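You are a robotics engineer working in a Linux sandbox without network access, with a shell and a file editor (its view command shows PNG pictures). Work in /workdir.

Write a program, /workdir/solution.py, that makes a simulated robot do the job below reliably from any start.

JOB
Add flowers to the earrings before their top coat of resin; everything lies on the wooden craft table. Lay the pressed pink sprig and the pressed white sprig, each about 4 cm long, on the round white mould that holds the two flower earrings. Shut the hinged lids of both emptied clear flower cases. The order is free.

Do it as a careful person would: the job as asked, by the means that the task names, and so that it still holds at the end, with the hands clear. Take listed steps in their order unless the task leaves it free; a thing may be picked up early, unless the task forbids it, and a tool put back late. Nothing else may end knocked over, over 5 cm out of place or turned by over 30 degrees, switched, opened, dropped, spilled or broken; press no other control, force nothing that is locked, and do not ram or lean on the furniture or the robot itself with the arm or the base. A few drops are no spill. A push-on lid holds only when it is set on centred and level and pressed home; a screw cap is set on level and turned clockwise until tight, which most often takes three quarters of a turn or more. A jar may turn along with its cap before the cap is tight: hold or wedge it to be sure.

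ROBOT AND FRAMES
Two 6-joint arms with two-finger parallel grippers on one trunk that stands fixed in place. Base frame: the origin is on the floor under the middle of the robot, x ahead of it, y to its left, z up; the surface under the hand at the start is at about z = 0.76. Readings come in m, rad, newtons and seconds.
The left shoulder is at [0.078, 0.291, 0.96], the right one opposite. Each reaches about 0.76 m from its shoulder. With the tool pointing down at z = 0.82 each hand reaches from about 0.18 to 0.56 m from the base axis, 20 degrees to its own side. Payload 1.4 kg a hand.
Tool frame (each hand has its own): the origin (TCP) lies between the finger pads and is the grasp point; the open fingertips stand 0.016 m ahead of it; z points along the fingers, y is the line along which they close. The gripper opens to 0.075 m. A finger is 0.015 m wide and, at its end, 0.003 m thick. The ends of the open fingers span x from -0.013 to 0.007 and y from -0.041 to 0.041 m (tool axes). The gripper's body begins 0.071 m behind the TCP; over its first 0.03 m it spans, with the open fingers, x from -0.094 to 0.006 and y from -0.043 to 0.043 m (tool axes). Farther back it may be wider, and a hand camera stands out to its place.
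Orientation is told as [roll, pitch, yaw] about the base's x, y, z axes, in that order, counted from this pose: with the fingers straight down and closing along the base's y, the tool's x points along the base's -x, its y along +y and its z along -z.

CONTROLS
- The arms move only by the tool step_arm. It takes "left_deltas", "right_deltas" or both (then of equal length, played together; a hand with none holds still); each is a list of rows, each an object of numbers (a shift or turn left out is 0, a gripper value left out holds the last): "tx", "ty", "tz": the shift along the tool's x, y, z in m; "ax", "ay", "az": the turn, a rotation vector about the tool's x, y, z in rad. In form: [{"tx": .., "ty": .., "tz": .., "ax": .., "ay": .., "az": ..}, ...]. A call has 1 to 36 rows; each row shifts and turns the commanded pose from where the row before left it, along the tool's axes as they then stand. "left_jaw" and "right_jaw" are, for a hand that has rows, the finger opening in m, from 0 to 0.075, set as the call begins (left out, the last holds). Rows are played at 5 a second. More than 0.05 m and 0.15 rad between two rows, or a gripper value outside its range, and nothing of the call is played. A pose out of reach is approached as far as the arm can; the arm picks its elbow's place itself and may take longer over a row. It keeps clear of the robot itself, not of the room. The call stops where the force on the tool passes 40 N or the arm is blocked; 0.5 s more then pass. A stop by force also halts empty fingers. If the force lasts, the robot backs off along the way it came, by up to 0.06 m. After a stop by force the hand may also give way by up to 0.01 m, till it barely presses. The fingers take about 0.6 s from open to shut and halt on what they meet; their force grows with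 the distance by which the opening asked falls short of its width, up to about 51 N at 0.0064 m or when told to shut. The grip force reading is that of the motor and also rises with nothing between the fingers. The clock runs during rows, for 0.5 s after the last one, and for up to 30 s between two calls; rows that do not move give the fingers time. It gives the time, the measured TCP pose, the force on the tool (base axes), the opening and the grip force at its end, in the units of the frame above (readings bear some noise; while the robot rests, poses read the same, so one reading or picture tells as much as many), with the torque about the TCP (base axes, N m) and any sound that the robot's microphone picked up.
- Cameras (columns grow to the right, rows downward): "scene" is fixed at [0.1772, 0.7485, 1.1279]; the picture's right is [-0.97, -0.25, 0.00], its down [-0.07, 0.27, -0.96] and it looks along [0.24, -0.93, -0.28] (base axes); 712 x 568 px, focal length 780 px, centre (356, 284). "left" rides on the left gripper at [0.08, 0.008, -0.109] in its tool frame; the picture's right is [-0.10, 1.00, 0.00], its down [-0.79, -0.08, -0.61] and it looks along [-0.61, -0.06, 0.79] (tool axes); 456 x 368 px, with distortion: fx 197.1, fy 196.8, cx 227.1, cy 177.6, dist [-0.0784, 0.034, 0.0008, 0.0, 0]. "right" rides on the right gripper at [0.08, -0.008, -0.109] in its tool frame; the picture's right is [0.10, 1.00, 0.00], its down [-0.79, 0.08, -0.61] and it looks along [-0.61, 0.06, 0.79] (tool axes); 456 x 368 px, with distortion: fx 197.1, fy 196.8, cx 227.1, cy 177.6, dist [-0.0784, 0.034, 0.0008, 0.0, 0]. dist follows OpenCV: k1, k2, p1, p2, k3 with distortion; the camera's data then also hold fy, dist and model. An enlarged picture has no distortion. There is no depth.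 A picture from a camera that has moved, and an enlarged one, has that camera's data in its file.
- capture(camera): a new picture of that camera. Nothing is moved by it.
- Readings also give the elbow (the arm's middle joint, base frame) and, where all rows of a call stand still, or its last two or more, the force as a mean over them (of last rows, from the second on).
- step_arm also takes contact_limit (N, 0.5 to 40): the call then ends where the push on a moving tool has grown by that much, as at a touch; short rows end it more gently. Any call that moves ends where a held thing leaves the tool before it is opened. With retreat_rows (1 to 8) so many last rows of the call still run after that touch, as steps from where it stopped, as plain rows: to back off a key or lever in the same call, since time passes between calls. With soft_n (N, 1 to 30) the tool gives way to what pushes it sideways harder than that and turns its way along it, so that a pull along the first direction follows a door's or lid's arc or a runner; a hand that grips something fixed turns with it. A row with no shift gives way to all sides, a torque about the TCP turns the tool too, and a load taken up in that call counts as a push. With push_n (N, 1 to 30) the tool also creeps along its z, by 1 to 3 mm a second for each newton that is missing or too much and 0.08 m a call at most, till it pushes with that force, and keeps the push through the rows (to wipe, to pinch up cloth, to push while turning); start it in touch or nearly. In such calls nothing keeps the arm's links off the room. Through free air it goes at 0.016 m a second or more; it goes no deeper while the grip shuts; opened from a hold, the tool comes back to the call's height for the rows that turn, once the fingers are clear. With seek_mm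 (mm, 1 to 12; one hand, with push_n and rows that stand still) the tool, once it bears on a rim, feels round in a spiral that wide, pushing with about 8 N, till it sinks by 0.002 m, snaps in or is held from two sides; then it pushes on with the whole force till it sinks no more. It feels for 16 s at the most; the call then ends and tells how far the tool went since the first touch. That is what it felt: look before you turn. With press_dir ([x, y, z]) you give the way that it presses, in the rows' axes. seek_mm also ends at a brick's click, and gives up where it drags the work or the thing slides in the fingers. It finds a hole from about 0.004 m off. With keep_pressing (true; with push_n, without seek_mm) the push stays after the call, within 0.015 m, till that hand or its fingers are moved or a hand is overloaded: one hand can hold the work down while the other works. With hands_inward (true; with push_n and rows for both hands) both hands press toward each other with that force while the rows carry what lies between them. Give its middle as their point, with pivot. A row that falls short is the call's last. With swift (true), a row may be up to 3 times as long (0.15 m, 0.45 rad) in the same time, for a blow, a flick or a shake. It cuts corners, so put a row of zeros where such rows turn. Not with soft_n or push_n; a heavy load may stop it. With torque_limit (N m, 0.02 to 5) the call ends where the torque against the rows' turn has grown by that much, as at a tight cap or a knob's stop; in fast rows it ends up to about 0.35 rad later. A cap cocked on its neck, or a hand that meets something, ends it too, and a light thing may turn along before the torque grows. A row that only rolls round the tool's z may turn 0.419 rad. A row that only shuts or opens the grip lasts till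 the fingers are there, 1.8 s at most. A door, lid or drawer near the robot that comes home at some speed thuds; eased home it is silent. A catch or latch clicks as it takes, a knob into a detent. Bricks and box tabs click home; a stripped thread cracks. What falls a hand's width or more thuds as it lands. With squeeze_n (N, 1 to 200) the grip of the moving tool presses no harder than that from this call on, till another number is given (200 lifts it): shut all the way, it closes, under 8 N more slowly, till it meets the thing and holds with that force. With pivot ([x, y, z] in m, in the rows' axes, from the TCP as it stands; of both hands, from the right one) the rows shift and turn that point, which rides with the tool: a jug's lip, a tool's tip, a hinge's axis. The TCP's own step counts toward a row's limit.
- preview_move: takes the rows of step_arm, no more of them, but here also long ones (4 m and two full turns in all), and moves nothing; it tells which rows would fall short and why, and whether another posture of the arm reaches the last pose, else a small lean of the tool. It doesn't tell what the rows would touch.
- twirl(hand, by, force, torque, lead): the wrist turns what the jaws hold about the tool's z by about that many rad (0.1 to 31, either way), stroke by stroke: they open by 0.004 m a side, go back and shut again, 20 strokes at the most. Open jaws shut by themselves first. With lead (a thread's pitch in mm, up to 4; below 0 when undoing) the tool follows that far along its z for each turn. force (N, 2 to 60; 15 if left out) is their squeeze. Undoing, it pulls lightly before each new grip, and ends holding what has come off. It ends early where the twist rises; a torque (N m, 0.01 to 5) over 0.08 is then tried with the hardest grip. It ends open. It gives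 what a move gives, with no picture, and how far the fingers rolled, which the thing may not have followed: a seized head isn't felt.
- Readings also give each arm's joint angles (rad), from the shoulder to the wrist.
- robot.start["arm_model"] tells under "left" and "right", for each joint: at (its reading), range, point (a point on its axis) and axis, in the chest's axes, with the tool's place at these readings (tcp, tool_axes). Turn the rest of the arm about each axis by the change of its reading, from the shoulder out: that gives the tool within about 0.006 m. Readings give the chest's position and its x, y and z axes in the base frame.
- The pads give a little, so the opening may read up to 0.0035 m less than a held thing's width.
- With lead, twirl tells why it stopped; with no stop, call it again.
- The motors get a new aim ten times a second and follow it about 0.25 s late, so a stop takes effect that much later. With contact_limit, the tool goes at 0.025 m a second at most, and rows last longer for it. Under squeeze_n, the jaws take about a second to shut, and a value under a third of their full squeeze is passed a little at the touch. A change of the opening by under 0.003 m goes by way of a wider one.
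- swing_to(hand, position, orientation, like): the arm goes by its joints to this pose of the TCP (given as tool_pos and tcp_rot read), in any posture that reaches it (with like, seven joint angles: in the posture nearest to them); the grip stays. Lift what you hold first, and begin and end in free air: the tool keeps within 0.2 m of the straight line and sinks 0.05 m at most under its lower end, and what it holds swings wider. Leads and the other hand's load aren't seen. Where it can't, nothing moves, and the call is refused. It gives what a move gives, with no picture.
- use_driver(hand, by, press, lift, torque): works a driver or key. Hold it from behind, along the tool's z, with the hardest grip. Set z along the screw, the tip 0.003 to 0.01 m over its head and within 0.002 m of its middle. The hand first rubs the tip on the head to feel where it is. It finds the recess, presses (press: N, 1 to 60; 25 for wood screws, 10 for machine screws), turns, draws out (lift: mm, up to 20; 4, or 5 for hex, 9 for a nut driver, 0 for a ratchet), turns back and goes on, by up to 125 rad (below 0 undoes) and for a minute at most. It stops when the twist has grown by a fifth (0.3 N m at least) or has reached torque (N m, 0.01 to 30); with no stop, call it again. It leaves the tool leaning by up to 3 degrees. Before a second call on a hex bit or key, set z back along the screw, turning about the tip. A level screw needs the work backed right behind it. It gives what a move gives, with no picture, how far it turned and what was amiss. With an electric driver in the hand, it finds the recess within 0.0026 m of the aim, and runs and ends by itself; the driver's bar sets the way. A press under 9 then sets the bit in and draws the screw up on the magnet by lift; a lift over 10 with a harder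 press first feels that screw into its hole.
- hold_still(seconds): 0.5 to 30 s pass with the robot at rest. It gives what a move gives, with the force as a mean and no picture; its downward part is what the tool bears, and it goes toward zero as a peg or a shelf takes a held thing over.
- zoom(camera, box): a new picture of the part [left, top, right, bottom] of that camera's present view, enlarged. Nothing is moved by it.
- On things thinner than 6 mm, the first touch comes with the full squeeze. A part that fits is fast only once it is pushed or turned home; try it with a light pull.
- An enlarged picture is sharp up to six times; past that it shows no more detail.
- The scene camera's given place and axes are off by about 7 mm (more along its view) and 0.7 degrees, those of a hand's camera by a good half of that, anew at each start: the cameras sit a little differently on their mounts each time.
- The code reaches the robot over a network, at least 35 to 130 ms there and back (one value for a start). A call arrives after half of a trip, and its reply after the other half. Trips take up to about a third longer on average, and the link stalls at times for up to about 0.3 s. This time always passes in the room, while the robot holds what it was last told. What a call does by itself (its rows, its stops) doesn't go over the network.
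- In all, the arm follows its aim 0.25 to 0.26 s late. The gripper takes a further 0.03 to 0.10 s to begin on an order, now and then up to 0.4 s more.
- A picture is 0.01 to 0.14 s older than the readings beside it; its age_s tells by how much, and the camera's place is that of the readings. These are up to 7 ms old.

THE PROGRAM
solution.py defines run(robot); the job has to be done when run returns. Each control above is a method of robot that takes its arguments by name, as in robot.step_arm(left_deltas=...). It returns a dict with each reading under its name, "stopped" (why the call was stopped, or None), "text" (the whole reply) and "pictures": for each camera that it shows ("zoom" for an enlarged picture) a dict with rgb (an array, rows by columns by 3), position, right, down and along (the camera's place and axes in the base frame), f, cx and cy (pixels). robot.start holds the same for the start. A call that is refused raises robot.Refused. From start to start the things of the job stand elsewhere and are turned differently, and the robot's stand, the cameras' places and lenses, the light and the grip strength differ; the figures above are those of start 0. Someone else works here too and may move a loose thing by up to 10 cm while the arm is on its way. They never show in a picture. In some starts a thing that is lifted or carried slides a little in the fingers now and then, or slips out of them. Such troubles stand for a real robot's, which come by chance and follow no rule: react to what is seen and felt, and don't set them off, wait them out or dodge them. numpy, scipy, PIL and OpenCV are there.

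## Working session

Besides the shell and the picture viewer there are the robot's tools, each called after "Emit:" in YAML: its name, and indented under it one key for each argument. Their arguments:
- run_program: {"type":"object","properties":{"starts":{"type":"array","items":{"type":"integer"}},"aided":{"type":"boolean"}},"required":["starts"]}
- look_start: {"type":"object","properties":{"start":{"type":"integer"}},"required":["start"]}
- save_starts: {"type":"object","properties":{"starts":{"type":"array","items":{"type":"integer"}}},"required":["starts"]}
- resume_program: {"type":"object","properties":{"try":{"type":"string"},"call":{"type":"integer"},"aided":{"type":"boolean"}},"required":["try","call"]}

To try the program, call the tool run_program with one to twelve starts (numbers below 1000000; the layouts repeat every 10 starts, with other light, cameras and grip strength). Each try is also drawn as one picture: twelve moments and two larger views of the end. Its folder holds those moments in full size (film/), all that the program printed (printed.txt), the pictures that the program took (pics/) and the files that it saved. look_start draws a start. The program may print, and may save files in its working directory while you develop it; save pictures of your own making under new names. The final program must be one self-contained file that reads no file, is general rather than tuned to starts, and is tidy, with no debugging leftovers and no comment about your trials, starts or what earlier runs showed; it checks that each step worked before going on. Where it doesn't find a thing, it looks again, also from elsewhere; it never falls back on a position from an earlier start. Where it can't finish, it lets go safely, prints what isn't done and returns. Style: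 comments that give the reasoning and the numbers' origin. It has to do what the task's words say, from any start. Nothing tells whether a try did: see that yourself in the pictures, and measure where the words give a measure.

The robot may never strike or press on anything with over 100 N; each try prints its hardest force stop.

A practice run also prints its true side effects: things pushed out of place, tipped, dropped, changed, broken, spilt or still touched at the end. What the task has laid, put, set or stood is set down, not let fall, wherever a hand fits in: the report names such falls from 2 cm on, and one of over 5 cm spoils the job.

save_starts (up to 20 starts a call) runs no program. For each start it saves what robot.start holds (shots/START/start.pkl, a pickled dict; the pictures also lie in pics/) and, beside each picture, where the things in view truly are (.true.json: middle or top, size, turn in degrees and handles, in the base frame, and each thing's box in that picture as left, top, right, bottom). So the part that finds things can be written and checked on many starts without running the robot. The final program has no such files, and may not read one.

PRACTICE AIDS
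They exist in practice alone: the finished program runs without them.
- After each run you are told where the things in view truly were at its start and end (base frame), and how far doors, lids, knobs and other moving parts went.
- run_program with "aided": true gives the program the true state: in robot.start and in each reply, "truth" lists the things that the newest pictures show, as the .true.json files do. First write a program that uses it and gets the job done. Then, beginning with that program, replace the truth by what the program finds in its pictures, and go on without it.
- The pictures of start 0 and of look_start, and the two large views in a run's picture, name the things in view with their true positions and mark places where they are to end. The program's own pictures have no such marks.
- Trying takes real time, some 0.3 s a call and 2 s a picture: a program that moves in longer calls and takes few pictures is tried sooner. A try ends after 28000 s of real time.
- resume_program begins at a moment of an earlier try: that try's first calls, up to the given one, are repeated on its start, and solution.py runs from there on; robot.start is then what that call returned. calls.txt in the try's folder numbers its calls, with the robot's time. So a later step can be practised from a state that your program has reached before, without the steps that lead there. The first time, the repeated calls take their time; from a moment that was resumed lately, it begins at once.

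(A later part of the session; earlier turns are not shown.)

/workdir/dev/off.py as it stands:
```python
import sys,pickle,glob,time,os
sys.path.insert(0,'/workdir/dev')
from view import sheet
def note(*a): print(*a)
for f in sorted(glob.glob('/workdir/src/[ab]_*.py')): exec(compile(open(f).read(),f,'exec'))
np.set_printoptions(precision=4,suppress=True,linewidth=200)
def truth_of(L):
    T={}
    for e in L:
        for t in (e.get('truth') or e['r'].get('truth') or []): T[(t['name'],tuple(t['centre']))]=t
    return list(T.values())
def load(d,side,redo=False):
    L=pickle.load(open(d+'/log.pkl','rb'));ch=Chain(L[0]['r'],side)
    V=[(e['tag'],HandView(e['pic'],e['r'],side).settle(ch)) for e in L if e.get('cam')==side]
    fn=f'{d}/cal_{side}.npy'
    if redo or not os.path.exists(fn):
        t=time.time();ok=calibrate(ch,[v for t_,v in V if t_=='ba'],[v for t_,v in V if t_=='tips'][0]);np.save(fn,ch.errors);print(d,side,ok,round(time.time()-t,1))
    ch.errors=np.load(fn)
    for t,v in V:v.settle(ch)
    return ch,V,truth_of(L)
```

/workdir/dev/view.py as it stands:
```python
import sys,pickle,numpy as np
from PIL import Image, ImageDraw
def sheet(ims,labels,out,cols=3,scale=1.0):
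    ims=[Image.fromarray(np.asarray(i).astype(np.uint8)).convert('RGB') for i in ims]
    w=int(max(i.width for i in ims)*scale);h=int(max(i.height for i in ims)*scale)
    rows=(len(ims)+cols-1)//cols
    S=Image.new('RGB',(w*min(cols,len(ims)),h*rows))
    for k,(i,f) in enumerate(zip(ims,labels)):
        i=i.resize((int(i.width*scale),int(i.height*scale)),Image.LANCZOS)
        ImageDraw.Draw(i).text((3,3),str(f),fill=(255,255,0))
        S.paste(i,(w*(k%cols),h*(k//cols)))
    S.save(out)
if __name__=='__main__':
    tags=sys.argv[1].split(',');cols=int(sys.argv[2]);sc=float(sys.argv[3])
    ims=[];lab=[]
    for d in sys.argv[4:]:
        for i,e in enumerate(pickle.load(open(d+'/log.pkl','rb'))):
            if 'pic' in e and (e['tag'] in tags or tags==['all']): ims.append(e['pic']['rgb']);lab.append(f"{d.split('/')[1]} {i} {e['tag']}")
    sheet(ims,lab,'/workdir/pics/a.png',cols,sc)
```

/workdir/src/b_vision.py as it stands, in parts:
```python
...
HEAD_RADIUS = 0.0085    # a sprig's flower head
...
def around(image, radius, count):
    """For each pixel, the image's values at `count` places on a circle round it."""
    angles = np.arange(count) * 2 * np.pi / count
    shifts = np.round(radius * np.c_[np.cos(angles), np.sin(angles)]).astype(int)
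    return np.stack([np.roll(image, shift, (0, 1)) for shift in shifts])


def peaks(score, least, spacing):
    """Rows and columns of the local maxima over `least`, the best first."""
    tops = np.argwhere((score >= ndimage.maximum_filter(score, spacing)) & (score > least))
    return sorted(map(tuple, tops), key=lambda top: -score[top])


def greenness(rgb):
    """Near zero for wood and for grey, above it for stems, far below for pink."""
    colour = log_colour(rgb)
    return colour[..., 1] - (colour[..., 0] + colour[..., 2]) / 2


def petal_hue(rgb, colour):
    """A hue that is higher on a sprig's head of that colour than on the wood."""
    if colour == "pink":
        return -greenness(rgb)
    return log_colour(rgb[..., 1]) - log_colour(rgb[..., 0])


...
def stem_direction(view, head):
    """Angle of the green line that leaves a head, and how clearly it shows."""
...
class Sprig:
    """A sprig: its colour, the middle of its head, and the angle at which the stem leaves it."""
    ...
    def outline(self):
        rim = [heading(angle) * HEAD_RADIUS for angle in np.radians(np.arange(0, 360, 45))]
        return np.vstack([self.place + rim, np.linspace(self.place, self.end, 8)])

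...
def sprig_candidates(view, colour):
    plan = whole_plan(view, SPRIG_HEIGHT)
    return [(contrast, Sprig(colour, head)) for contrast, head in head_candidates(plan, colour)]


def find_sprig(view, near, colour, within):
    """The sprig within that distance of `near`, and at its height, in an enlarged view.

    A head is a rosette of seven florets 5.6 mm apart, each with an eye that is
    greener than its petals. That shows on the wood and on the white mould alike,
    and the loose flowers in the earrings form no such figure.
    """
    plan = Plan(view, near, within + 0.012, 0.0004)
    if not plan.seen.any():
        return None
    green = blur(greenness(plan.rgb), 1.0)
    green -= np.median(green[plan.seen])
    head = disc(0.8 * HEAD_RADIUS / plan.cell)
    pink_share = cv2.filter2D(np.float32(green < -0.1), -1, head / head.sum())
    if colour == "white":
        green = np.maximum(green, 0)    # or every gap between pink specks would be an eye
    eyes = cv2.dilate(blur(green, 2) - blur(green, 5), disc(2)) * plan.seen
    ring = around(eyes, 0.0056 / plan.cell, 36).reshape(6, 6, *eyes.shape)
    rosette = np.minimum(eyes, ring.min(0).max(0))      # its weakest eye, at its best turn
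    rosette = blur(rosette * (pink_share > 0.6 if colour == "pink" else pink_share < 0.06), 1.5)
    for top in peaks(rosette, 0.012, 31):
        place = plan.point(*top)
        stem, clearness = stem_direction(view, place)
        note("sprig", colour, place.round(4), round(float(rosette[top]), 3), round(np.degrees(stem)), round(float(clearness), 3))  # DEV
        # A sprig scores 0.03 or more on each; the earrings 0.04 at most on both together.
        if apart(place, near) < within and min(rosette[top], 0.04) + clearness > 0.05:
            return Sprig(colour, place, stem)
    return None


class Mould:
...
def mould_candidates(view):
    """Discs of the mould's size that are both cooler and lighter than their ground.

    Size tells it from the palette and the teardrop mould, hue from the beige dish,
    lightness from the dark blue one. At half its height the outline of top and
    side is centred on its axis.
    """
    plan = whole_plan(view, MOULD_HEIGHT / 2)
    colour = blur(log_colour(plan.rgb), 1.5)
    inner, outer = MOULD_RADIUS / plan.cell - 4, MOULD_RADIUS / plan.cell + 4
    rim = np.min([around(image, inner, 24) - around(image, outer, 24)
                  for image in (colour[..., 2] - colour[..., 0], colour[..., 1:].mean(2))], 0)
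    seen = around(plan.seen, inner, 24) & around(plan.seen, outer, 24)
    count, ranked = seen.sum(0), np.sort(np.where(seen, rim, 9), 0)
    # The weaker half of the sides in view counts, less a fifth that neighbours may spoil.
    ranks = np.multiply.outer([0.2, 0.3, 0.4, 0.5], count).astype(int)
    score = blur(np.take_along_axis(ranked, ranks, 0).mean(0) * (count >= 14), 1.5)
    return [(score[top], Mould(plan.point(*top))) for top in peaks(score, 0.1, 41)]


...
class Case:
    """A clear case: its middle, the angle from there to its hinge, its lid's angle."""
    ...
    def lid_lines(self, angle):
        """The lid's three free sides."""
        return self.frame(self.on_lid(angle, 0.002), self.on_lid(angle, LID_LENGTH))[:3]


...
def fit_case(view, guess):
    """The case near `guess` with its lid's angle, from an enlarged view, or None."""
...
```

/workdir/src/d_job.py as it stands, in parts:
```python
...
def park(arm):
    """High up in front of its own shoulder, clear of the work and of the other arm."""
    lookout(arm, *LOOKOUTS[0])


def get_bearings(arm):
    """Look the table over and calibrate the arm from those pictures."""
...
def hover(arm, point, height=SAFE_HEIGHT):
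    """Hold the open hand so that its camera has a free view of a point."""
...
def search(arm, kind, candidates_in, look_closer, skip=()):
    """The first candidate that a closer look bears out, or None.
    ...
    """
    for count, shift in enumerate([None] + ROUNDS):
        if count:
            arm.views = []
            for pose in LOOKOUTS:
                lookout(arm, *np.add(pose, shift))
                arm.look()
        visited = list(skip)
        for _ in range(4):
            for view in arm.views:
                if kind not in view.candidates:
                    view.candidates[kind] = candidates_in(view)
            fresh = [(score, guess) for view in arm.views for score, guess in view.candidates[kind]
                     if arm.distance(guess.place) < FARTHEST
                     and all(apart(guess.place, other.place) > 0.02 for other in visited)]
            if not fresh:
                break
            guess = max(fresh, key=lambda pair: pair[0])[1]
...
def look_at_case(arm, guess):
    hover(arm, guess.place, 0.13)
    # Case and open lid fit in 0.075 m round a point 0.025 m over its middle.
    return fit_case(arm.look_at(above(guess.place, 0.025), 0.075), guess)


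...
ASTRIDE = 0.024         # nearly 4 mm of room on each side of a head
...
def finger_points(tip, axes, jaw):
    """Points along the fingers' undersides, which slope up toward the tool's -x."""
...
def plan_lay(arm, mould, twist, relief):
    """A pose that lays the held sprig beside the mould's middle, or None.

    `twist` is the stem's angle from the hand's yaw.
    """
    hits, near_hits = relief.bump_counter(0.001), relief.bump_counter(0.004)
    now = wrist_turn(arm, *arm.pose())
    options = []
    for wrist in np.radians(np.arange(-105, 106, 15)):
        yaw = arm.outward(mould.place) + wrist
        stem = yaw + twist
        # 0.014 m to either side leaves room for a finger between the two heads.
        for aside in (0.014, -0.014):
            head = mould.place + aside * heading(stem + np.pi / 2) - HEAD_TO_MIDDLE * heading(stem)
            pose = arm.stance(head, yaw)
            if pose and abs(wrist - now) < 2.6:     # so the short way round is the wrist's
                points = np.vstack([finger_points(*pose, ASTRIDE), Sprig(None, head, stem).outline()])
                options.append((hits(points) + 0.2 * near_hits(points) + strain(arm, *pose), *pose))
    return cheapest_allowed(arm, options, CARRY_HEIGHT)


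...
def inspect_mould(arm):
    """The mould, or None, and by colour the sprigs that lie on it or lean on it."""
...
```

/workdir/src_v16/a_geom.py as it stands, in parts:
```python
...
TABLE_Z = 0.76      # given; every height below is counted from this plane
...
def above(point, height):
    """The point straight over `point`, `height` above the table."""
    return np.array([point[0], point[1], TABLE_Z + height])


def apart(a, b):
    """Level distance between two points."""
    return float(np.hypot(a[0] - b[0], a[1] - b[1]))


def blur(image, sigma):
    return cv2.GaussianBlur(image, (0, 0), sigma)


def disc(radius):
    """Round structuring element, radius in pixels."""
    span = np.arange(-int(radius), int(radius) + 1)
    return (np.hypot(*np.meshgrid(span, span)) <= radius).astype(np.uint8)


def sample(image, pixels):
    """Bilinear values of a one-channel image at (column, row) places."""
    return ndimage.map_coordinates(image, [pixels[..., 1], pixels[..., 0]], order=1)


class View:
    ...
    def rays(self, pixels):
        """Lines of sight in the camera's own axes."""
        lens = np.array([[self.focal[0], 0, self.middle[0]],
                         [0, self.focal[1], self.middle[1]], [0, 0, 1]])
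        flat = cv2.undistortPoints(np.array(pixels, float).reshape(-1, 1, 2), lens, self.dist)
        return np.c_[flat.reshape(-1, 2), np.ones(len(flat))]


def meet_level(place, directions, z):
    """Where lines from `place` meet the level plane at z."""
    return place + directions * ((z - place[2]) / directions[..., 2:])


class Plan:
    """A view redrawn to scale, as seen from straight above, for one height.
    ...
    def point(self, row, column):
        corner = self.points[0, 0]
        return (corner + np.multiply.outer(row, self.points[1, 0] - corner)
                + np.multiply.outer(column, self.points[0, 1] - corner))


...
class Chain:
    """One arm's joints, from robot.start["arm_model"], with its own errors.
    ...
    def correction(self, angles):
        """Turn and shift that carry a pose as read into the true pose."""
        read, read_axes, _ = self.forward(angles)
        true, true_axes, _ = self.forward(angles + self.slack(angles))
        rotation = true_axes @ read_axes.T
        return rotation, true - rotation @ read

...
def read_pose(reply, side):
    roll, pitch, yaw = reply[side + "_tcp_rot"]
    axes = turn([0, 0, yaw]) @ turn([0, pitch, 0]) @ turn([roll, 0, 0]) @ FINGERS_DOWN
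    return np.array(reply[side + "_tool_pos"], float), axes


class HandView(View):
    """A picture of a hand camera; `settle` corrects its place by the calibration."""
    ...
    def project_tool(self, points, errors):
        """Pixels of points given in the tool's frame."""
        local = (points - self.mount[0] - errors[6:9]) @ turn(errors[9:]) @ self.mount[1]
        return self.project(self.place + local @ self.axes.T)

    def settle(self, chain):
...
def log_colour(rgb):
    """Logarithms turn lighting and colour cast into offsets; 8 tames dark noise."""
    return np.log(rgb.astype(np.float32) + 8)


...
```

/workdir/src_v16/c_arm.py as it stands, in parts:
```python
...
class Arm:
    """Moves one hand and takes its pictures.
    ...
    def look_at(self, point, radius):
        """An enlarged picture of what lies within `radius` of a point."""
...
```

View /workdir/pics/a.png

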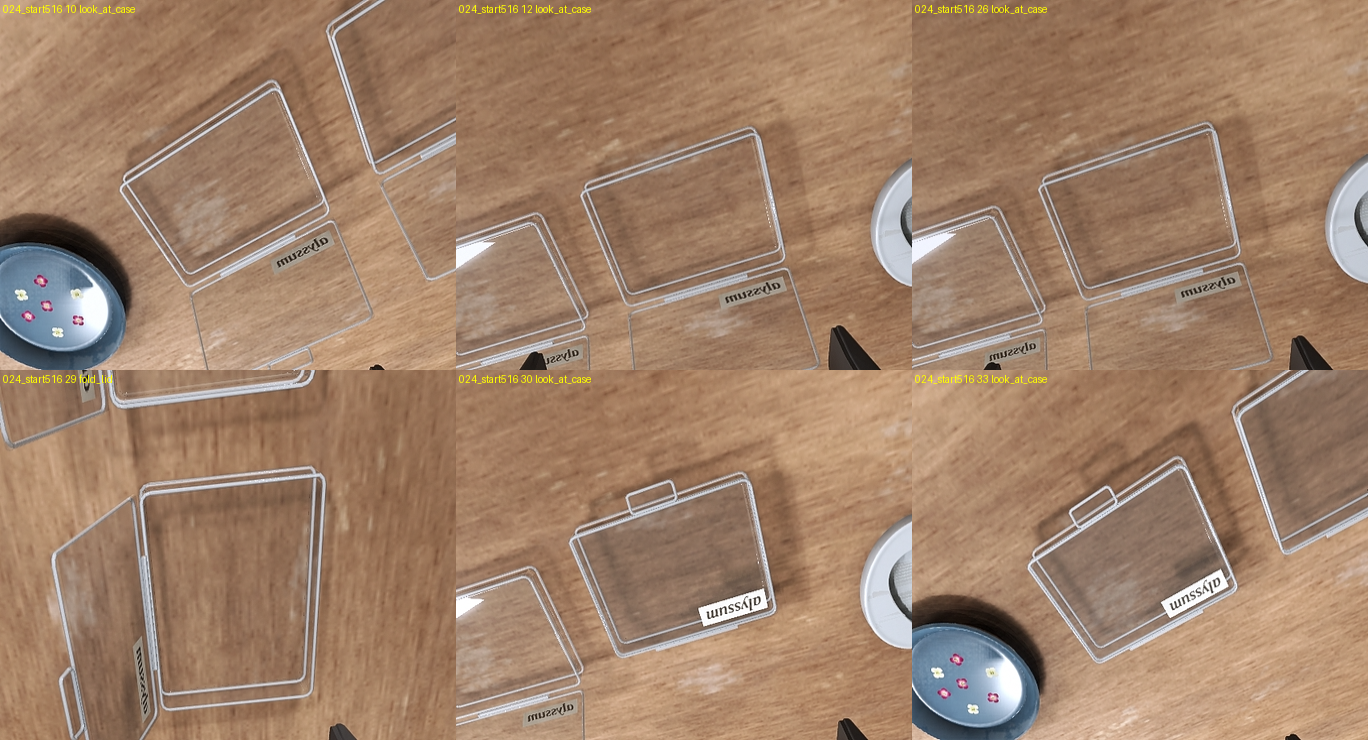

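```bash
cd /workdir; cat > dev/t20.py <<'E'
exec(open('dev/off.py').read())
def note(*a): pass
def views(d,tags):
    L=pickle.load(open(d+'/log.pkl','rb'));ch={s:Chain(L[0]['r'],s) for s in('left','right')}
    fin={e['cam']:e['errors'] for e in L if 'errors' in e}
    for i,e in enumerate(L):
        if e['tag'] in tags and e.get('cam') in ch:
            c=ch[e['cam']];c.errors=fin[e['cam']]
            yield i,e,HandView(e['pic'],e['r'],e['cam']).settle(c),c,L
RUNS=sorted(glob.glob('runs/016_*')+glob.glob('runs/018_*')+glob.glob('runs/024_*'))
E
cat > dev/t21.py <<'E'
exec(open('dev/t20.py').read())
R={}
for d in RUNS:
    for i,e,v,c,L in views(d,('look_at_case',)):
        s=v.rays([[v.rgb.shape[1]/2,v.rgb.shape[0]/2]])[0]@v.axes.T
        out=open(d+'/out.txt').read().split(f'  pic {i} look_at_case\n')[1].split('\n')[0]
        P=np.array(out.split('[')[1].split(']')[0].split(),float)
        if P[0]>0.53: continue
        case=Case(P,0)
        lens=HandView(L[0]['r']['pictures']['left'],L[0]['r'],'left').settle(c)
        tcp,axes=read_pose(e['r'],'left');rot,sh=c.correction(np.array(e['r']['left_joint angles']));tcp=rot@tcp+sh;axes=rot@axes
        edge=lens.project_tool((case.lid_lines(np.radians(110))[1]-tcp)@axes,c.errors)
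        free=sample(lens.free,edge)>0
        for h,rad in((0.025,0.075),(0.035,0.075),(0.035,0.085),(0.035,0.095),(0.045,0.085),(0.025,0.1)):
            local=axes.T@(above(P,h)-tcp)
            px=lens.project_tool(local+rad*np.vstack([np.eye(3),-np.eye(3)]),c.errors)
            size=np.array([456,368]);half=size*np.clip((np.ptp(px,axis=0)/size).max(),1/6,1)/2
            mid=np.clip((px.min(0)+px.max(0))/2,half,size-half)
            R.setdefault((h,rad),[]).append(((np.abs(edge-mid)<half).all(1).__and__(free).mean(),free.mean(),228/half[0]))
for k,v in R.items(): v=np.array(v);print(k,len(v),'min',v.min(0),'p10',np.percentile(v,10,0),'mean',v.mean(0))
E
python3 dev/t21.py
cat > dev/t22.py <<'E'
exec(open('dev/t20.py').read())
def ros(view,near,colour,within,rank=0):
    plan = Plan(view, near, within + 0.012, 0.0004)
    green = blur(greenness(plan.rgb), 1.0)
    green -= np.median(green[plan.seen])
    head = disc(0.8 * HEAD_RADIUS / plan.cell)
    pink_share = cv2.filter2D(np.float32(green < -0.1), -1, head / head.sum())
    if colour == "white": green = np.maximum(green, 0)
    eyes = cv2.dilate(blur(green, 2) - blur(green, 5), disc(2)) * plan.seen
    ring = around(eyes, 0.0056 / plan.cell, 36).reshape(6, 6, *eyes.shape)
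    out=[]
    for rank in(0,1):
        rosette = np.minimum(eyes, np.sort(ring,0)[rank].max(0))
        rosette = blur(rosette * (pink_share > 0.6 if colour == "pink" else pink_share < 0.06), 1.5)
        out.append([(plan.point(*t),float(rosette[t]),float(stem_direction(view,plan.point(*t))[1])) for t in peaks(rosette,0.002,31)[:6] if apart(plan.point(*t),near)<within])
    return out
if __name__=='__main__':
    A=[]
    for d in RUNS:
        for i,e,v,c,L in views(d,('look_closer','inspect_mould','come_down_on')):
            m=e['tag']=='inspect_mould'
            c=meet_level(v.place,v.rays([[v.rgb.shape[1]/2,v.rgb.shape[0]/2]])[0]@v.axes.T,TABLE_Z+0.001+0.011*m)
            A.append((d,i,e['tag'],ros(v,c,'white',0.06 if m else 0.03)))
    pickle.dump(A,open('dev/ros.pkl','wb'))
    for rank in(0,1):
      for m in(True,False):
        T=[];F=[]
        for d,i,t,o in A:
            if (t=='inspect_mould')!=m: continue
            o=o[rank]
            if o and o[0][2]>0.045: T.append((round(o[0][1],3),round(o[0][2],3),d[5:],i));o=o[1:];has=True
            else: has=False
            if not has: F+=[(round(p[1],3),round(p[2],3),d[5:],i) for p in o]
        print('rank',rank,'mould' if m else 'table',len(T),'\n  true lowest',sorted(T)[:5],'\n  false by rosette',sorted(F)[-4:],'\n  false by stem',sorted(F,key=lambda f:f[1])[-5:])
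E
python3 dev/t22.py
```

```text
(0.025, 0.075) 193 min [0.0833 0.9583 2.5249] p10 [0.25   1.     2.7319] mean [0.4367 0.9989 2.8625]
(0.035, 0.075) 193 min [0.5    0.9583 2.4603] p10 [0.5833 1.     2.6517] mean [0.6857 0.9989 2.7838]
(0.035, 0.085) 193 min [0.875  0.9583 2.14  ] p10 [0.9583 1.     2.3135] mean [0.9819 0.9989 2.432 ]
(0.035, 0.095) 193 min [0.9583 0.9583 1.8797] p10 [1.     1.     2.0414] mean [0.9989 0.9989 2.1499]
(0.045, 0.085) 193 min [0.9583 0.9583 2.0825] p10 [1.     1.     2.2398] mean [0.9989 0.9989 2.3618]
(0.025, 0.1) 193 min [0.9583 0.9583 1.8163] p10 [1.     1.     1.9865] mean [0.9989 0.9989 2.0894]
rank 0 mould 40 
  true lowest [(0.049, 0.05, '024_start523', 45), (0.05, 0.065, '018_start5044', 44), (0.051, 0.077, '016_start31', 44), (0.051, 0.1, '018_start6045', 45), (0.052, 0.086, '024_start570', 45)] 
  false by rosette [(0.002, 0.019, '024_start544', 38), (0.002, 0.023, '018_start9048', 38), (0.003, 0.02, '024_start544', 31), (0.003, 0.023, '018_start5044', 31)] 
  false by stem [(0.002, 0.019, '024_start544', 38), (0.003, 0.02, '024_start544', 31), (0.003, 0.023, '018_start5044', 31), (0.002, 0.023, '018_start9048', 38)]
rank 0 table 66 
  true lowest [(0.012, 0.089, '018_start1040', 39), (0.02, 0.137, '024_start526', 39), (0.03, 0.134, '024_start532', 39), (0.033, 0.153, '018_start7046', 39), (0.034, 0.108, '018_start1040', 67)] 
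  false by rosette [(0.003, 0.005, '018_start1040', 43), (0.003, 0.005, '024_start509', 32), (0.003, 0.006, '024_start509', 32), (0.003, 0.012, '018_start1040', 45)] 
  false by stem [(0.003, 0.006, '024_start509', 32), (0.002, 0.007, '018_start1040', 55), (0.002, 0.008, '018_start1040', 53), (0.002, 0.01, '024_start509', 32), (0.003, 0.012, '018_start1040', 45)]
rank 1 mould 40 
  true lowest [(0.053, 0.05, '024_start523', 45), (0.054, 0.065, '018_start5044', 44), (0.054, 0.092, '024_start523', 59), (0.054, 0.107, '018_start6045', 45), (0.055, 0.094, '024_start538', 45)] 
  false by rosette [(0.01, 0.01, '024_start516', 52), (0.01, 0.016, '016_start32', 38), (0.011, 0.01, '024_start538', 38), (0.013, 0.009, '024_start542', 38)] 
  false by stem [(0.004, 0.032, '024_start538', 38), (0.003, 0.036, '024_start538', 31), (0.002, 0.04, '024_start509', 38), (0.002, 0.041, '018_start3042', 37), (0.003, 0.042, '018_start3042', 31)]
rank 1 table 66 
  true lowest [(0.019, 0.097, '018_start1040', 39), (0.027, 0.137, '024_start526', 39), (0.036, 0.108, '018_start1040', 67), (0.036, 0.134, '024_start532', 39), (0.039, 0.11, '018_start1040', 69)] 
  false by rosette [(0.004, 0.006, '024_start509', 32), (0.004, 0.009, '024_start509', 32), (0.005, 0.001, '024_start532', 34), (0.005, 0.002, '024_start532', 34)] 
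  false by stem [(0.003, 0.005, '018_start1040', 55), (0.002, 0.005, '024_start542', 32), (0.004, 0.006, '024_start509', 32), (0.003, 0.009, '018_start1040', 53), (0.004, 0.009, '024_start509', 32)]
```

```bash
cd /workdir; cat > dev/t23.py <<'E'
exec(open('dev/t20.py').read())
import re
from multiprocessing import Pool
W={'g':(-1,1,0),'gb':(-1,.67,.33),'g+b':(-1,.5,.5),'gl':(-.7,1,0),'gbl':(-.75,.67,.33)}
def one(d):
    global petal_hue
    out=open(d+'/out.txt').read()
    V=[v for i,e,v,c,L in views(d,('get_bearings',)) if e['cam']=='right' and v.focal[0]<250]
    base=next(views(d,('inspect_mould',)))[3].points[0]
    ws=[np.array(m.split(),float) for m in re.findall(r'sprig white \[([^\]]*)\]',out)][:1]
    mp=np.array(re.search(r'visit mould 0 \[([^\]]*)\]',out)[1].split(),float)
    row={}
    for k,w in W.items():
        petal_hue=lambda rgb,colour: log_colour(rgb)@np.float32(w)
        C=[(s,g.place) for v in V for s,g in sprig_candidates(v,'white') if apart(g.place,base)<0.64]
        row[k]=(max([s for s,p in C if apart(p,ws[0])<0.012],default=0),max([s for s,p in C if apart(p,ws[0])>0.02],default=0))
    C=[(s,g.place) for v in V for s,g in mould_candidates(v) if apart(g.place,base)<0.64]
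    row['mould']=(max([s for s,p in C if apart(p,mp)<0.015],default=0),max([s for s,p in C if apart(p,mp)>0.02],default=0))
    return row
_p=peaks
def peaks(s,l,sp): return _p(s,l*0.3 if sp==41 else l*.7,sp)
with Pool(4) as p: R=p.map(one,RUNS)
for k in R[0]:
    a=np.array([r[k] for r in R]);o=np.argsort(a[:,0]/np.maximum(a[:,1],.02))[:4]
    print(k,'true min',np.sort(a[:,0])[:3].round(2),'false max',np.sort(a[:,1])[-3:].round(2),[(RUNS[i][14:],*a[i].round(2).tolist()) for i in o])
E
nproc; time python3 dev/t23.py
```

```text
2
g true min [0.09 0.12 0.12] false max [0.14 0.15 0.2 ] [('6045', 0.11999999731779099, 0.15000000596046448), ('509', 0.20000000298023224, 0.20000000298023224), ('1040', 0.09000000357627869, 0.09000000357627869), ('35', 0.12999999523162842, 0.11999999731779099)]
gb true min [0.13 0.14 0.15] false max [0.15 0.18 0.24] [('6045', 0.1599999964237213, 0.18000000715255737), ('509', 0.23999999463558197, 0.23999999463558197), ('35', 0.14000000059604645, 0.14000000059604645), ('1040', 0.12999999523162842, 0.11999999731779099)]
g+b true min [0.15 0.15 0.16] false max [0.17 0.2  0.27] [('6045', 0.17000000178813934, 0.20000000298023224), ('509', 0.27000001072883606, 0.27000001072883606), ('35', 0.15000000596046448, 0.14000000059604645), ('1040', 0.15000000596046448, 0.12999999523162842)]
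gl true min [0.1  0.12 0.15] false max [0.18 0.19 0.24] [('1040', 0.10000000149011612, 0.23999999463558197), ('30', 0.1599999964237213, 0.1599999964237213), ('37', 0.1599999964237213, 0.1599999964237213), ('570', 0.15000000596046448, 0.12999999523162842)]
gbl true min [0.14 0.16 0.16] false max [0.19 0.19 0.22] [('1040', 0.14000000059604645, 0.2199999988079071), ('6045', 0.1599999964237213, 0.15000000596046448), ('30', 0.18000000715255737, 0.1599999964237213), ('37', 0.1899999976158142, 0.17000000178813934)]
mould true min [0.14 0.15 0.15] false max [0.14 0.17 0.18] [('10049', 0.1599999964237213, 0.12999999523162842), ('39', 0.23000000417232513, 0.17000000178813934), ('9048', 0.27000001072883606, 0.18000000715255737), ('509', 0.1899999976158142, 0.10999999940395355)]
real	1m25.987s
user	2m25.021s
sys	0m15.148s
```

```bash
cd /workdir; cat > dev/t24.py <<'E'
exec(open('dev/t20.py').read())
import re
_p=peaks
def peaks(s,l,sp): return _p(s,0.06,sp)
ims=[];lab=[];A=[]
for d in RUNS:
    out=open(d+'/out.txt').read()
    V=[(i,v) for i,e,v,c,L in views(d,('get_bearings',)) if e['cam']=='right' and v.focal[0]<250]
    base=next(views(d,('inspect_mould',)))[3].points[0]
    mp=np.array(re.search(r'visit mould 0 \[([^\]]*)\]',out)[1].split(),float)
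    C=[(s,g.place,i,v) for i,v in V for s,g in mould_candidates(v) if apart(g.place,base)<0.64]
    F=sorted([c for c in C if apart(c[1],mp)>0.02],key=lambda c:-c[0])
    T=max(c[0] for c in C if apart(c[1],mp)<0.02)
    if F: A.append((F[0][0]/T,d,T,[(round(float(f[0]),2),(f[1]-mp)[:2].round(3).tolist()) for f in F[:2]],Plan(F[0][3],F[0][1],0.06,0.0004).rgb))
A.sort(key=lambda a:-a[0])
for a in A[:12]: print(a[1][5:],round(float(a[2]),2),a[3])
sheet([a[4] for a in A[:8]],[a[1][5:] for a in A[:8]],'pics/a.png',4,1.0)
E
python3 dev/t24.py
```

```text
018_start10049 0.16 [(0.13, [-0.045, 0.3])]
016_start39 0.23 [(0.17, [-0.046, 0.302])]
018_start9048 0.27 [(0.18, [-0.047, 0.307])]
024_start509 0.19 [(0.11, [-0.047, 0.302]), (0.08, [-0.036, -0.272])]
024_start532 0.17 [(0.1, [-0.039, -0.266]), (0.06, [-0.04, -0.27])]
018_start4043 0.25 [(0.14, [-0.042, 0.304]), (0.07, [-0.053, 0.53])]
018_start1040 0.15 [(0.08, [-0.04, -0.268]), (0.08, [-0.037, -0.271])]
016_start38 0.25 [(0.13, [-0.044, 0.31])]
016_start33 0.22 [(0.1, [-0.04, 0.306]), (0.07, [0.023, 0.087])]
018_start6045 0.23 [(0.09, [-0.04, -0.271]), (0.09, [0.021, 0.083])]
024_start570 0.21 [(0.07, [-0.054, 0.425]), (0.07, [0.021, 0.086])]
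018_start3042 0.26 [(0.09, [-0.041, -0.268])]
```

View /workdir/pics/a.png

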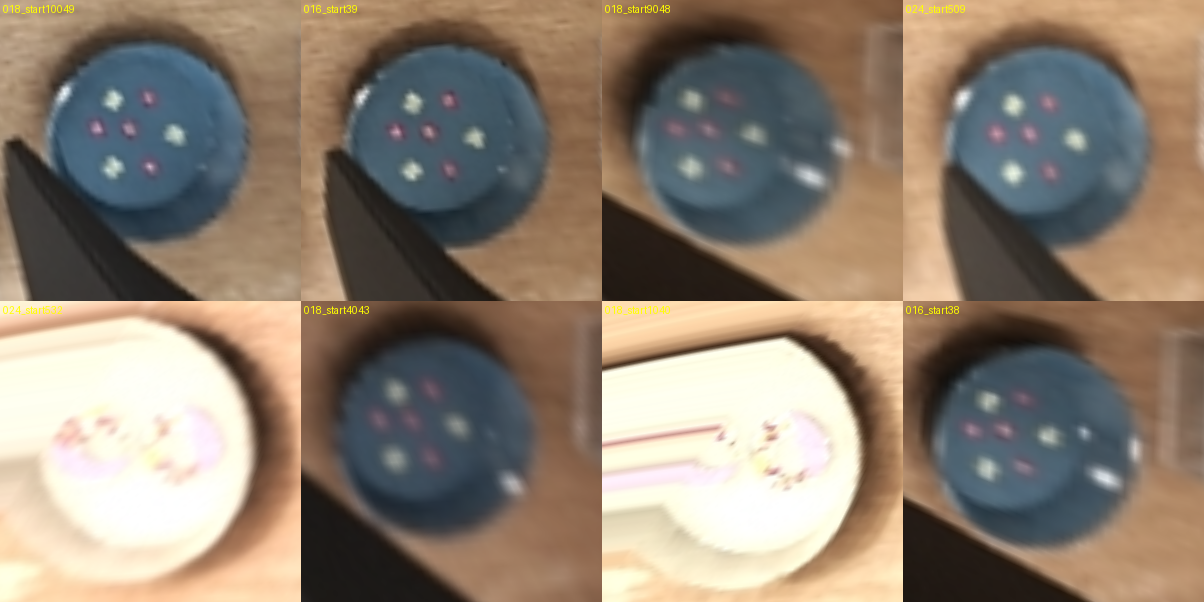

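```bash
cd /workdir; rm -rf src_v24; cp -r src src_v24; python3 - <<'E'
def sub(f,a,b):
    s=open(f).read();assert s.count(a)==1,(f,a);open(f,'w').write(s.replace(a,b))
v='src/b_vision.py';j='src/d_job.py'
sub(v,'''    return log_colour(rgb[..., 1]) - log_colour(rgb[..., 0])
''','''    # With blue in it, this still works where glare has burnt out the wood's red and green.
    return log_colour(rgb[..., 1:]).mean(2) - log_colour(rgb[..., 0])
''')
sub(v,'''    for top in peaks(rosette, 0.012, 31):''','''    for top in peaks(rosette, 0.006, 31):''')
sub(v,'''        # A sprig scores 0.03 or more on each; the earrings 0.04 at most on both together.
''','''        # Either sign is worth about 0.05 on a sprig; glare dims the eyes, an earring the stem.
''')
sub(v,'''    return [(score[top], Mould(plan.point(*top))) for top in peaks(score, 0.1, 41)]
''','''    # A dark dish is lighter than its own shadow, but not than the wood 15 mm farther out.
    inside, ground = (np.median(around(colour[..., 2], radius, 12), 0)
                      for radius in (inner, outer + 15))
    return [(score[top], Mould(plan.point(*top))) for top in peaks(score, 0.1, 41)
            if inside[top] > ground[top]]
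''')
sub(v,'''around(colour[..., 2], radius, 12)''','''around(colour[..., 1], radius, 12)''')
sub(j,'''    # Case and open lid fit in 0.075 m round a point 0.025 m over its middle.
    return fit_case(arm.look_at(above(guess.place, 0.025), 0.075), guess)''','''    # Case and open lid fit in 0.085 m round a point 0.045 m over its middle.
    return fit_case(arm.look_at(above(guess.place, 0.045), 0.085), guess)''')
sub(j,'''                points = np.vstack([finger_points(*pose, ASTRIDE), Sprig(None, head, stem).outline()])
''','''                outline = Sprig(None, head, stem).outline()
                points = np.vstack([finger_points(*pose, ASTRIDE), outline])
''')
sub(j,'''        for _ in range(4):
            for view in arm.views:''','''        for _ in range(6):
            for view in arm.views:''')
E
python3 dev/t24.py; cat dev/mk.sh; sed -n 1,40p dev/e9.py; grep -n "step_arm" runs/024_start523/calls.txt | grep -E "16[0-7]\.[0-9] ?s" | cut -c1-150; head -3 runs/024_start523/calls.txt | cut -c1-200
```

```text
024_start532 0.17 [(0.1, [-0.039, -0.266]), (0.06, [-0.04, -0.27])]
018_start1040 0.15 [(0.08, [-0.04, -0.268]), (0.08, [-0.037, -0.271])]
018_start6045 0.23 [(0.09, [-0.04, -0.271]), (0.09, [0.021, 0.083])]
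024_start509 0.19 [(0.08, [-0.036, -0.272])]
024_start570 0.21 [(0.07, [-0.054, 0.425])]
018_start3042 0.26 [(0.09, [-0.041, -0.268])]
016_start33 0.22 [(0.07, [0.023, 0.087])]
016_start32 0.21 [(0.07, [-0.04, -0.266])]
016_start31 0.22 [(0.07, [-0.042, -0.271])]
024_start542 0.23 [(0.07, [-0.041, -0.274]), (0.06, [-0.043, -0.268])]
018_start2041 0.25 [(0.07, [-0.047, 0.431])]
018_start4043 0.25 [(0.07, [-0.053, 0.53])]
cd /workdir && cat src/[abcd]_*.py dev/devlog.py > solution.py && python3 -m py_compile solution.py && python3 --version


def run(robot):
    global PAD
    left,arm=Arm(robot,'left'),Arm(robot,'right')
    park(left);get_bearings(arm)
    S={c:None for c in COLOURS}
    for n in range(48):
        c=COLOURS[n%2];two=(n//2)%2;px=(0.001,-0.001,-0.003)[(n//4)%3]
        s=S[c]=find_on_table(arm,c,S[c])
        if s is None: continue
        arm.look();arm.views=arm.views[:6]+arm.views[-3:]
        PAD=(px,0,0)
        relief=Relief(arm.views,s.place,0.12);relief.leave_out(s)
        pose=plan_pinch(arm,s,relief,2)
        if pose and come_down_on(arm,s,pose,ASTRIDE):
            if two: arm.wait(2,jaw=0.0175)
            arm.wait(5,jaw=PINCH);w,f=arm.reading('width'),arm.reading('grasp_force')
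            note('EXP',c,two,px,w,f)
        let_go(arm)
        del LOG[1:]
119:119 160.6 s step_arm
120:120 161.6 s step_arm
121:121 162.9 s step_arm
122:122 164.9 s step_arm
123:123 166.4 s step_arm
127:127 167.8 s step_arm
1 2.0 s step_arm
2 4.2 s step_arm
3 4.3 s capture
```

```bash
cd /workdir; cat > solution.py <<'E'
def run(robot):
    def show(tag):
        r=robot.zoom(camera='right',box=[170,110,290,206])
        print(tag,r['time_s'],r['right_tool_pos'],r['right_width'],[(t['centre'],t.get('yaw')) for t in r['truth'] if 'sprig' in t['name']])
    show('before')
    robot.step_arm(right_deltas=[{}]*3,right_jaw=0.024);show('opened')
    robot.step_arm(right_deltas=[{'tz':-0.015}]*6);show('risen')
    robot.step_arm(right_deltas=[{}]*2,right_jaw=0.075);show('wide')
E
```

```text
(no output)
```

Emit:
resume_program:
  try: "024_start523"
  call: 120
  aided: true

```text
start 523: the program crashed; ended at 162 s after 1 calls; force stops 0; side effects: sprig white is still touched; picture: runs/025_start523/film.png
truly, at the start (base frame, m): pressed sprig middle [0.384, -0.294, 0.761], turned 103.0 degrees; round silicone mould middle [0.5, -0.35, 0.765], turned -90.0 degrees; pressed sprig middle [0.271, -0.189, 0.761], turned 137.0 degrees; pink flower case lid middle [0.49, 0.055, 0.803], turned to 110.0 degrees (shut 0.0, open 125.0); white flower case lid middle [0.485, 0.155, 0.803], turned to 110.0 degrees (shut 0.0, open 125.0); tweezers middle [0.47, -0.128, 0.764], turned 7.0 degrees; tweezer leaf middle [0.461, -0.124, 0.764], turned to -0.0 degrees (shut 0.0, open 5.0); flower dish middle [0.455, -0.055, 0.767], turned -90.0 degrees; pink flower case middle [0.45, 0.055, 0.767], turned -90.0 degrees; white flower case middle [0.445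, 0.155, 0.767], turned -90.0 degrees; agate palette middle [0.507, -0.269, 0.763], turned -90.0 degrees; flower earring middle [0.505, -0.332, 0.769], turned -90.0 degrees; teardrop mould middle [0.48, 0.26, 0.764], turned -90.0 degrees; flower earring middle [0.502, -0.368, 0.769], turned -90.0 degrees; nozzle collar middle [0.565, -0.351, 0.779], turned 48.0 degrees; stir stick middle [0.66, -0.105, 0.762], turned 6.0 degrees
truly, at the end (base frame, m): pressed sprig middle [0.499, -0.365, 0.772], turned 176.0 degrees; round silicone mould middle [0.5, -0.35, 0.765], turned -90.0 degrees; pressed sprig middle [0.502, -0.338, 0.773], turned 176.0 degrees; pink flower case lid middle [0.444, 0.055, 0.775], turned to -0.0 degrees (shut 0.0, open 125.0); white flower case lid middle [0.439, 0.155, 0.775], turned to -0.0 degrees (shut 0.0, open 125.0); flower earring middle [0.505, -0.332, 0.769], turned -90.0 degrees; flower earring middle [0.502, -0.368, 0.769], turned -90.0 degrees; agate palette middle [0.507, -0.269, 0.763], turned -90.0 degrees; nozzle collar middle [0.565, -0.351, 0.779], turned 48.0 degrees; resin bottle middle [0.618, -0.398, 0.78], turned 48.0 degrees; pointed cap middle [0.47, -0.515, 0.784], turned -90.0 degrees; stir stick middle [0.692, -0.394, 0.762], turned 173.0 degrees; tweezers middle [0.47, -0.128, 0.764], turned 7.0 degrees; tweezer leaf middle [0.461, -0.124, 0.764], turned to -0.0 degrees (shut 0.0, open 5.0); mixing cup middle [0.57, -0.585, 0.78], turned -90.0 degrees; flower dish middle [0.455, -0.055, 0.767], turned -90.0 degrees
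truly, parts that move: pink flower case lid turns from 0 (shut) to 125 (open) degrees: 110 at the start, -0 to 110 on the way, -0 at the end; white flower case lid turns from 0 (shut) to 125 (open) degrees: 110 at the start, -0 to 110 on the way, -0 at the end; tweezer leaf turns from 0 (shut) to 5 (open) degrees: -0 at the start, -0 to -0 on the way, -0 at the end; two minute key slides from 0 (shut) to 2 (open) mm: -0 at the start, -0 to -0 on the way, -0 at the end; stop key slides from 0 (shut) to 2 (open) mm: -0 at the start, -0 to -0 on the way, -0 at the end; lamp drawer slides from 0 (shut) to 125 (open) mm: 0 at the start, 0 to 0 on the way, 0 at the end
Traceback (most recent call last):
  File "solution.py", line 5, in run
    show('before')
    ~~~~^^^^^^^^^^
  File "solution.py", line 4, in show
    print(tag,r['time_s'],r['right_tool_pos'],r['right_width'],[(t['centre'],t.get('yaw')) for t in r['truth'] if 'sprig' in t['name']])
              ~^^^^^^^^^^
KeyError: 'time_s'
```

```bash
cd /workdir; cat > dev/e10.py <<'E'


def run(robot):
    def show(tag):
        r=robot.zoom(camera='right',box=[170,110,290,206])
        print(tag,[(t['centre'],t.get('yaw')) for t in r['truth'] if 'sprig' in t['name']])
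    show('before')
    robot.step_arm(right_deltas=[{}]*3,right_jaw=0.024);show('opened')
    robot.step_arm(right_deltas=[{'tz':-0.015}]*6);show('risen')
    robot.step_arm(right_deltas=[{}]*2,right_jaw=0.075);show('wide')
E
cp dev/e10.py solution.py
```

```text
(no output)
```

Emit:
resume_program:
  try: "024_start523"
  call: 120
  aided: true

```text
start 523: the program ran to its end; ended at 166 s after 7 calls; force stops 0; side effects: none; picture: runs/026_start523/film.png
truly, at the start (base frame, m): pressed sprig middle [0.384, -0.294, 0.761], turned 103.0 degrees; round silicone mould middle [0.5, -0.35, 0.765], turned -90.0 degrees; pressed sprig middle [0.271, -0.189, 0.761], turned 137.0 degrees; pink flower case lid middle [0.49, 0.055, 0.803], turned to 110.0 degrees (shut 0.0, open 125.0); white flower case lid middle [0.485, 0.155, 0.803], turned to 110.0 degrees (shut 0.0, open 125.0); tweezers middle [0.47, -0.128, 0.764], turned 7.0 degrees; tweezer leaf middle [0.461, -0.124, 0.764], turned to -0.0 degrees (shut 0.0, open 5.0); flower dish middle [0.455, -0.055, 0.767], turned -90.0 degrees; pink flower case middle [0.45, 0.055, 0.767], turned -90.0 degrees; white flower case middle [0.445, 0.155, 0.767], turned -90.0 degrees; agate palette middle [0.507, -0.269, 0.763], turned -90.0 degrees; flower earring middle [0.505, -0.332, 0.769], turned -90.0 degrees; teardrop mould middle [0.48, 0.26, 0.764], turned -90.0 degrees; flower earring middle [0.502, -0.368, 0.769], turned -90.0 degrees; nozzle collar middle [0.565, -0.351, 0.779], turned 48.0 degrees; stir stick middle [0.66, -0.105, 0.762], turned 6.0 degrees
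truly, at the end (base frame, m): pressed sprig middle [0.497, -0.396, 0.761], turned 179.0 degrees; round silicone mould middle [0.5, -0.35, 0.765], turned -90.0 degrees; pressed sprig middle [0.502, -0.338, 0.772], turned 176.0 degrees; pink flower case lid middle [0.444, 0.055, 0.775], turned to -0.0 degrees (shut 0.0, open 125.0); white flower case lid middle [0.439, 0.155, 0.775], turned to -0.0 degrees (shut 0.0, open 125.0); flower earring middle [0.505, -0.332, 0.769], turned -90.0 degrees; flower earring middle [0.502, -0.368, 0.769], turned -90.0 degrees; agate palette middle [0.507, -0.269, 0.763], turned -90.0 degrees; nozzle collar middle [0.565, -0.351, 0.779], turned 48.0 degrees; resin bottle middle [0.618, -0.398, 0.78], turned 48.0 degrees; pointed cap middle [0.47, -0.515, 0.784], turned -90.0 degrees; tweezers middle [0.47, -0.128, 0.764], turned 7.0 degrees; stir stick middle [0.692, -0.394, 0.762], turned 173.0 degrees; tweezer leaf middle [0.461, -0.124, 0.764], turned to -0.0 degrees (shut 0.0, open 5.0); mixing cup middle [0.57, -0.585, 0.78], turned -90.0 degrees; teardrop mould middle [0.48, 0.26, 0.764], turned -90.0 degrees
truly, parts that move: pink flower case lid turns from 0 (shut) to 125 (open) degrees: 110 at the start, -0 to 110 on the way, -0 at the end; white flower case lid turns from 0 (shut) to 125 (open) degrees: 110 at the start, -0 to 110 on the way, -0 at the end; tweezer leaf turns from 0 (shut) to 5 (open) degrees: -0 at the start, -0 to -0 on the way, -0 at the end
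before [([0.499, -0.365, 0.772], 176.0), ([0.502, -0.338, 0.773], 176.0)]
opened [([0.497, -0.396, 0.761], 179.0), ([0.502, -0.338, 0.772], 176.0)]
risen [([0.497, -0.396, 0.761], 179.0), ([0.502, -0.338, 0.772], 176.0)]
wide [([0.497, -0.396, 0.761], 179.0), ([0.502, -0.338, 0.772], 176.0)]
```

```bash
cd /workdir; cat > dev/e10.py <<'E'


def run(robot):
    def show(tag):
        r=robot.zoom(camera='right',box=[170,110,290,206])
        print(tag,[(t['centre'],t.get('yaw')) for t in r['truth'] if 'sprig' in t['name']])
    for j in (0.0195,0.023,0.0265,0.030,0.0335):
        r=robot.step_arm(right_deltas=[{}]*3,right_jaw=j);show((j,r['right_width']))
    robot.step_arm(right_deltas=[{'tz':-0.015}]*6);show('risen')
E
cp dev/e10.py solution.py
```

```text
(no output)
```

Emit:
resume_program:
  try: "024_start523"
  call: 120
  aided: true

```text
start 523: the program ran to its end; ended at 170 s after 12 calls; force stops 0; side effects: none; picture: runs/027_start523/film.png
truly, at the start (base frame, m): pressed sprig middle [0.384, -0.294, 0.761], turned 103.0 degrees; round silicone mould middle [0.5, -0.35, 0.765], turned -90.0 degrees; pressed sprig middle [0.271, -0.189, 0.761], turned 137.0 degrees; pink flower case lid middle [0.49, 0.055, 0.803], turned to 110.0 degrees (shut 0.0, open 125.0); white flower case lid middle [0.485, 0.155, 0.803], turned to 110.0 degrees (shut 0.0, open 125.0); tweezers middle [0.47, -0.128, 0.764], turned 7.0 degrees; tweezer leaf middle [0.461, -0.124, 0.764], turned to -0.0 degrees (shut 0.0, open 5.0); flower dish middle [0.455, -0.055, 0.767], turned -90.0 degrees; pink flower case middle [0.45, 0.055, 0.767], turned -90.0 degrees; white flower case middle [0.445, 0.155, 0.767], turned -90.0 degrees; agate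 palette middle [0.507, -0.269, 0.763], turned -90.0 degrees; flower earring middle [0.505, -0.332, 0.769], turned -90.0 degrees; teardrop mould middle [0.48, 0.26, 0.764], turned -90.0 degrees; flower earring middle [0.502, -0.368, 0.769], turned -90.0 degrees; nozzle collar middle [0.565, -0.351, 0.779], turned 48.0 degrees; stir stick middle [0.66, -0.105, 0.762], turned 6.0 degrees
truly, at the end (base frame, m): pressed sprig middle [0.496, -0.397, 0.761], turned 178.0 degrees; round silicone mould middle [0.5, -0.35, 0.765], turned -90.0 degrees; pressed sprig middle [0.502, -0.339, 0.772], turned 177.0 degrees; pink flower case lid middle [0.444, 0.055, 0.775], turned to -0.0 degrees (shut 0.0, open 125.0); white flower case lid middle [0.439, 0.155, 0.775], turned to -0.0 degrees (shut 0.0, open 125.0); flower earring middle [0.505, -0.333, 0.769], turned -90.0 degrees; flower earring middle [0.502, -0.369, 0.769], turned -90.0 degrees; agate palette middle [0.507, -0.269, 0.763], turned -90.0 degrees; nozzle collar middle [0.565, -0.351, 0.779], turned 48.0 degrees; resin bottle middle [0.618, -0.398, 0.78], turned 48.0 degrees; pointed cap middle [0.47, -0.515, 0.784], turned -90.0 degrees; tweezers middle [0.47, -0.128, 0.764], turned 7.0 degrees; tweezer leaf middle [0.461, -0.124, 0.764], turned to -0.0 degrees (shut 0.0, open 5.0); stir stick middle [0.692, -0.394, 0.762], turned 173.0 degrees; mixing cup middle [0.57, -0.585, 0.78], turned -90.0 degrees; teardrop mould middle [0.48, 0.26, 0.764], turned -90.0 degrees
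truly, parts that move: pink flower case lid turns from 0 (shut) to 125 (open) degrees: 110 at the start, -0 to 110 on the way, -0 at the end; white flower case lid turns from 0 (shut) to 125 (open) degrees: 110 at the start, -0 to 110 on the way, -0 at the end; tweezer leaf turns from 0 (shut) to 5 (open) degrees: -0 at the start, -0 to -0 on the way, -0 at the end
(0.0195, 0.0199) [([0.496, -0.397, 0.761], 178.0), ([0.502, -0.338, 0.772], 176.0)]
(0.023, 0.0226) [([0.496, -0.397, 0.761], 178.0), ([0.502, -0.338, 0.772], 177.0)]
(0.0265, 0.0268) [([0.496, -0.397, 0.761], 178.0), ([0.502, -0.339, 0.772], 177.0)]
(0.03, 0.0297) [([0.496, -0.397, 0.761], 178.0), ([0.502, -0.339, 0.772], 177.0)]
(0.0335, 0.0338) [([0.496, -0.397, 0.761], 178.0), ([0.502, -0.339, 0.772], 177.0)]
risen [([0.496, -0.397, 0.761], 178.0), ([0.502, -0.339, 0.772], 177.0)]
```

```bash
cd /workdir; cat > dev/e11.py <<'E'


def run(robot):
    global peaks
    left,arm=Arm(robot,'left'),Arm(robot,'right')
    park(left);get_bearings(arm)
    m,_=inspect_mould(arm)
    p0=peaks;peaks=lambda s,l,sp:p0(s,0.0,sp)
    for name,o in dict(blue=(-0.045,0.298),trinket=(-0.039,-0.268),trinket2=(-0.035,-0.275),palette=(0.01,0.082)).items():
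        P=m.place+[*o,0];hover(arm,P)
        print(name,[(round(float(s),2),round(apart(g.place,P),3)) for s,g in mould_candidates(arm.look_at(P,0.07)) if apart(g.place,P)<0.04],end='; ')
E
cat src/[abcd]_*.py dev/e11.py dev/devlog.py > solution.py
```

```text
(no output)
```

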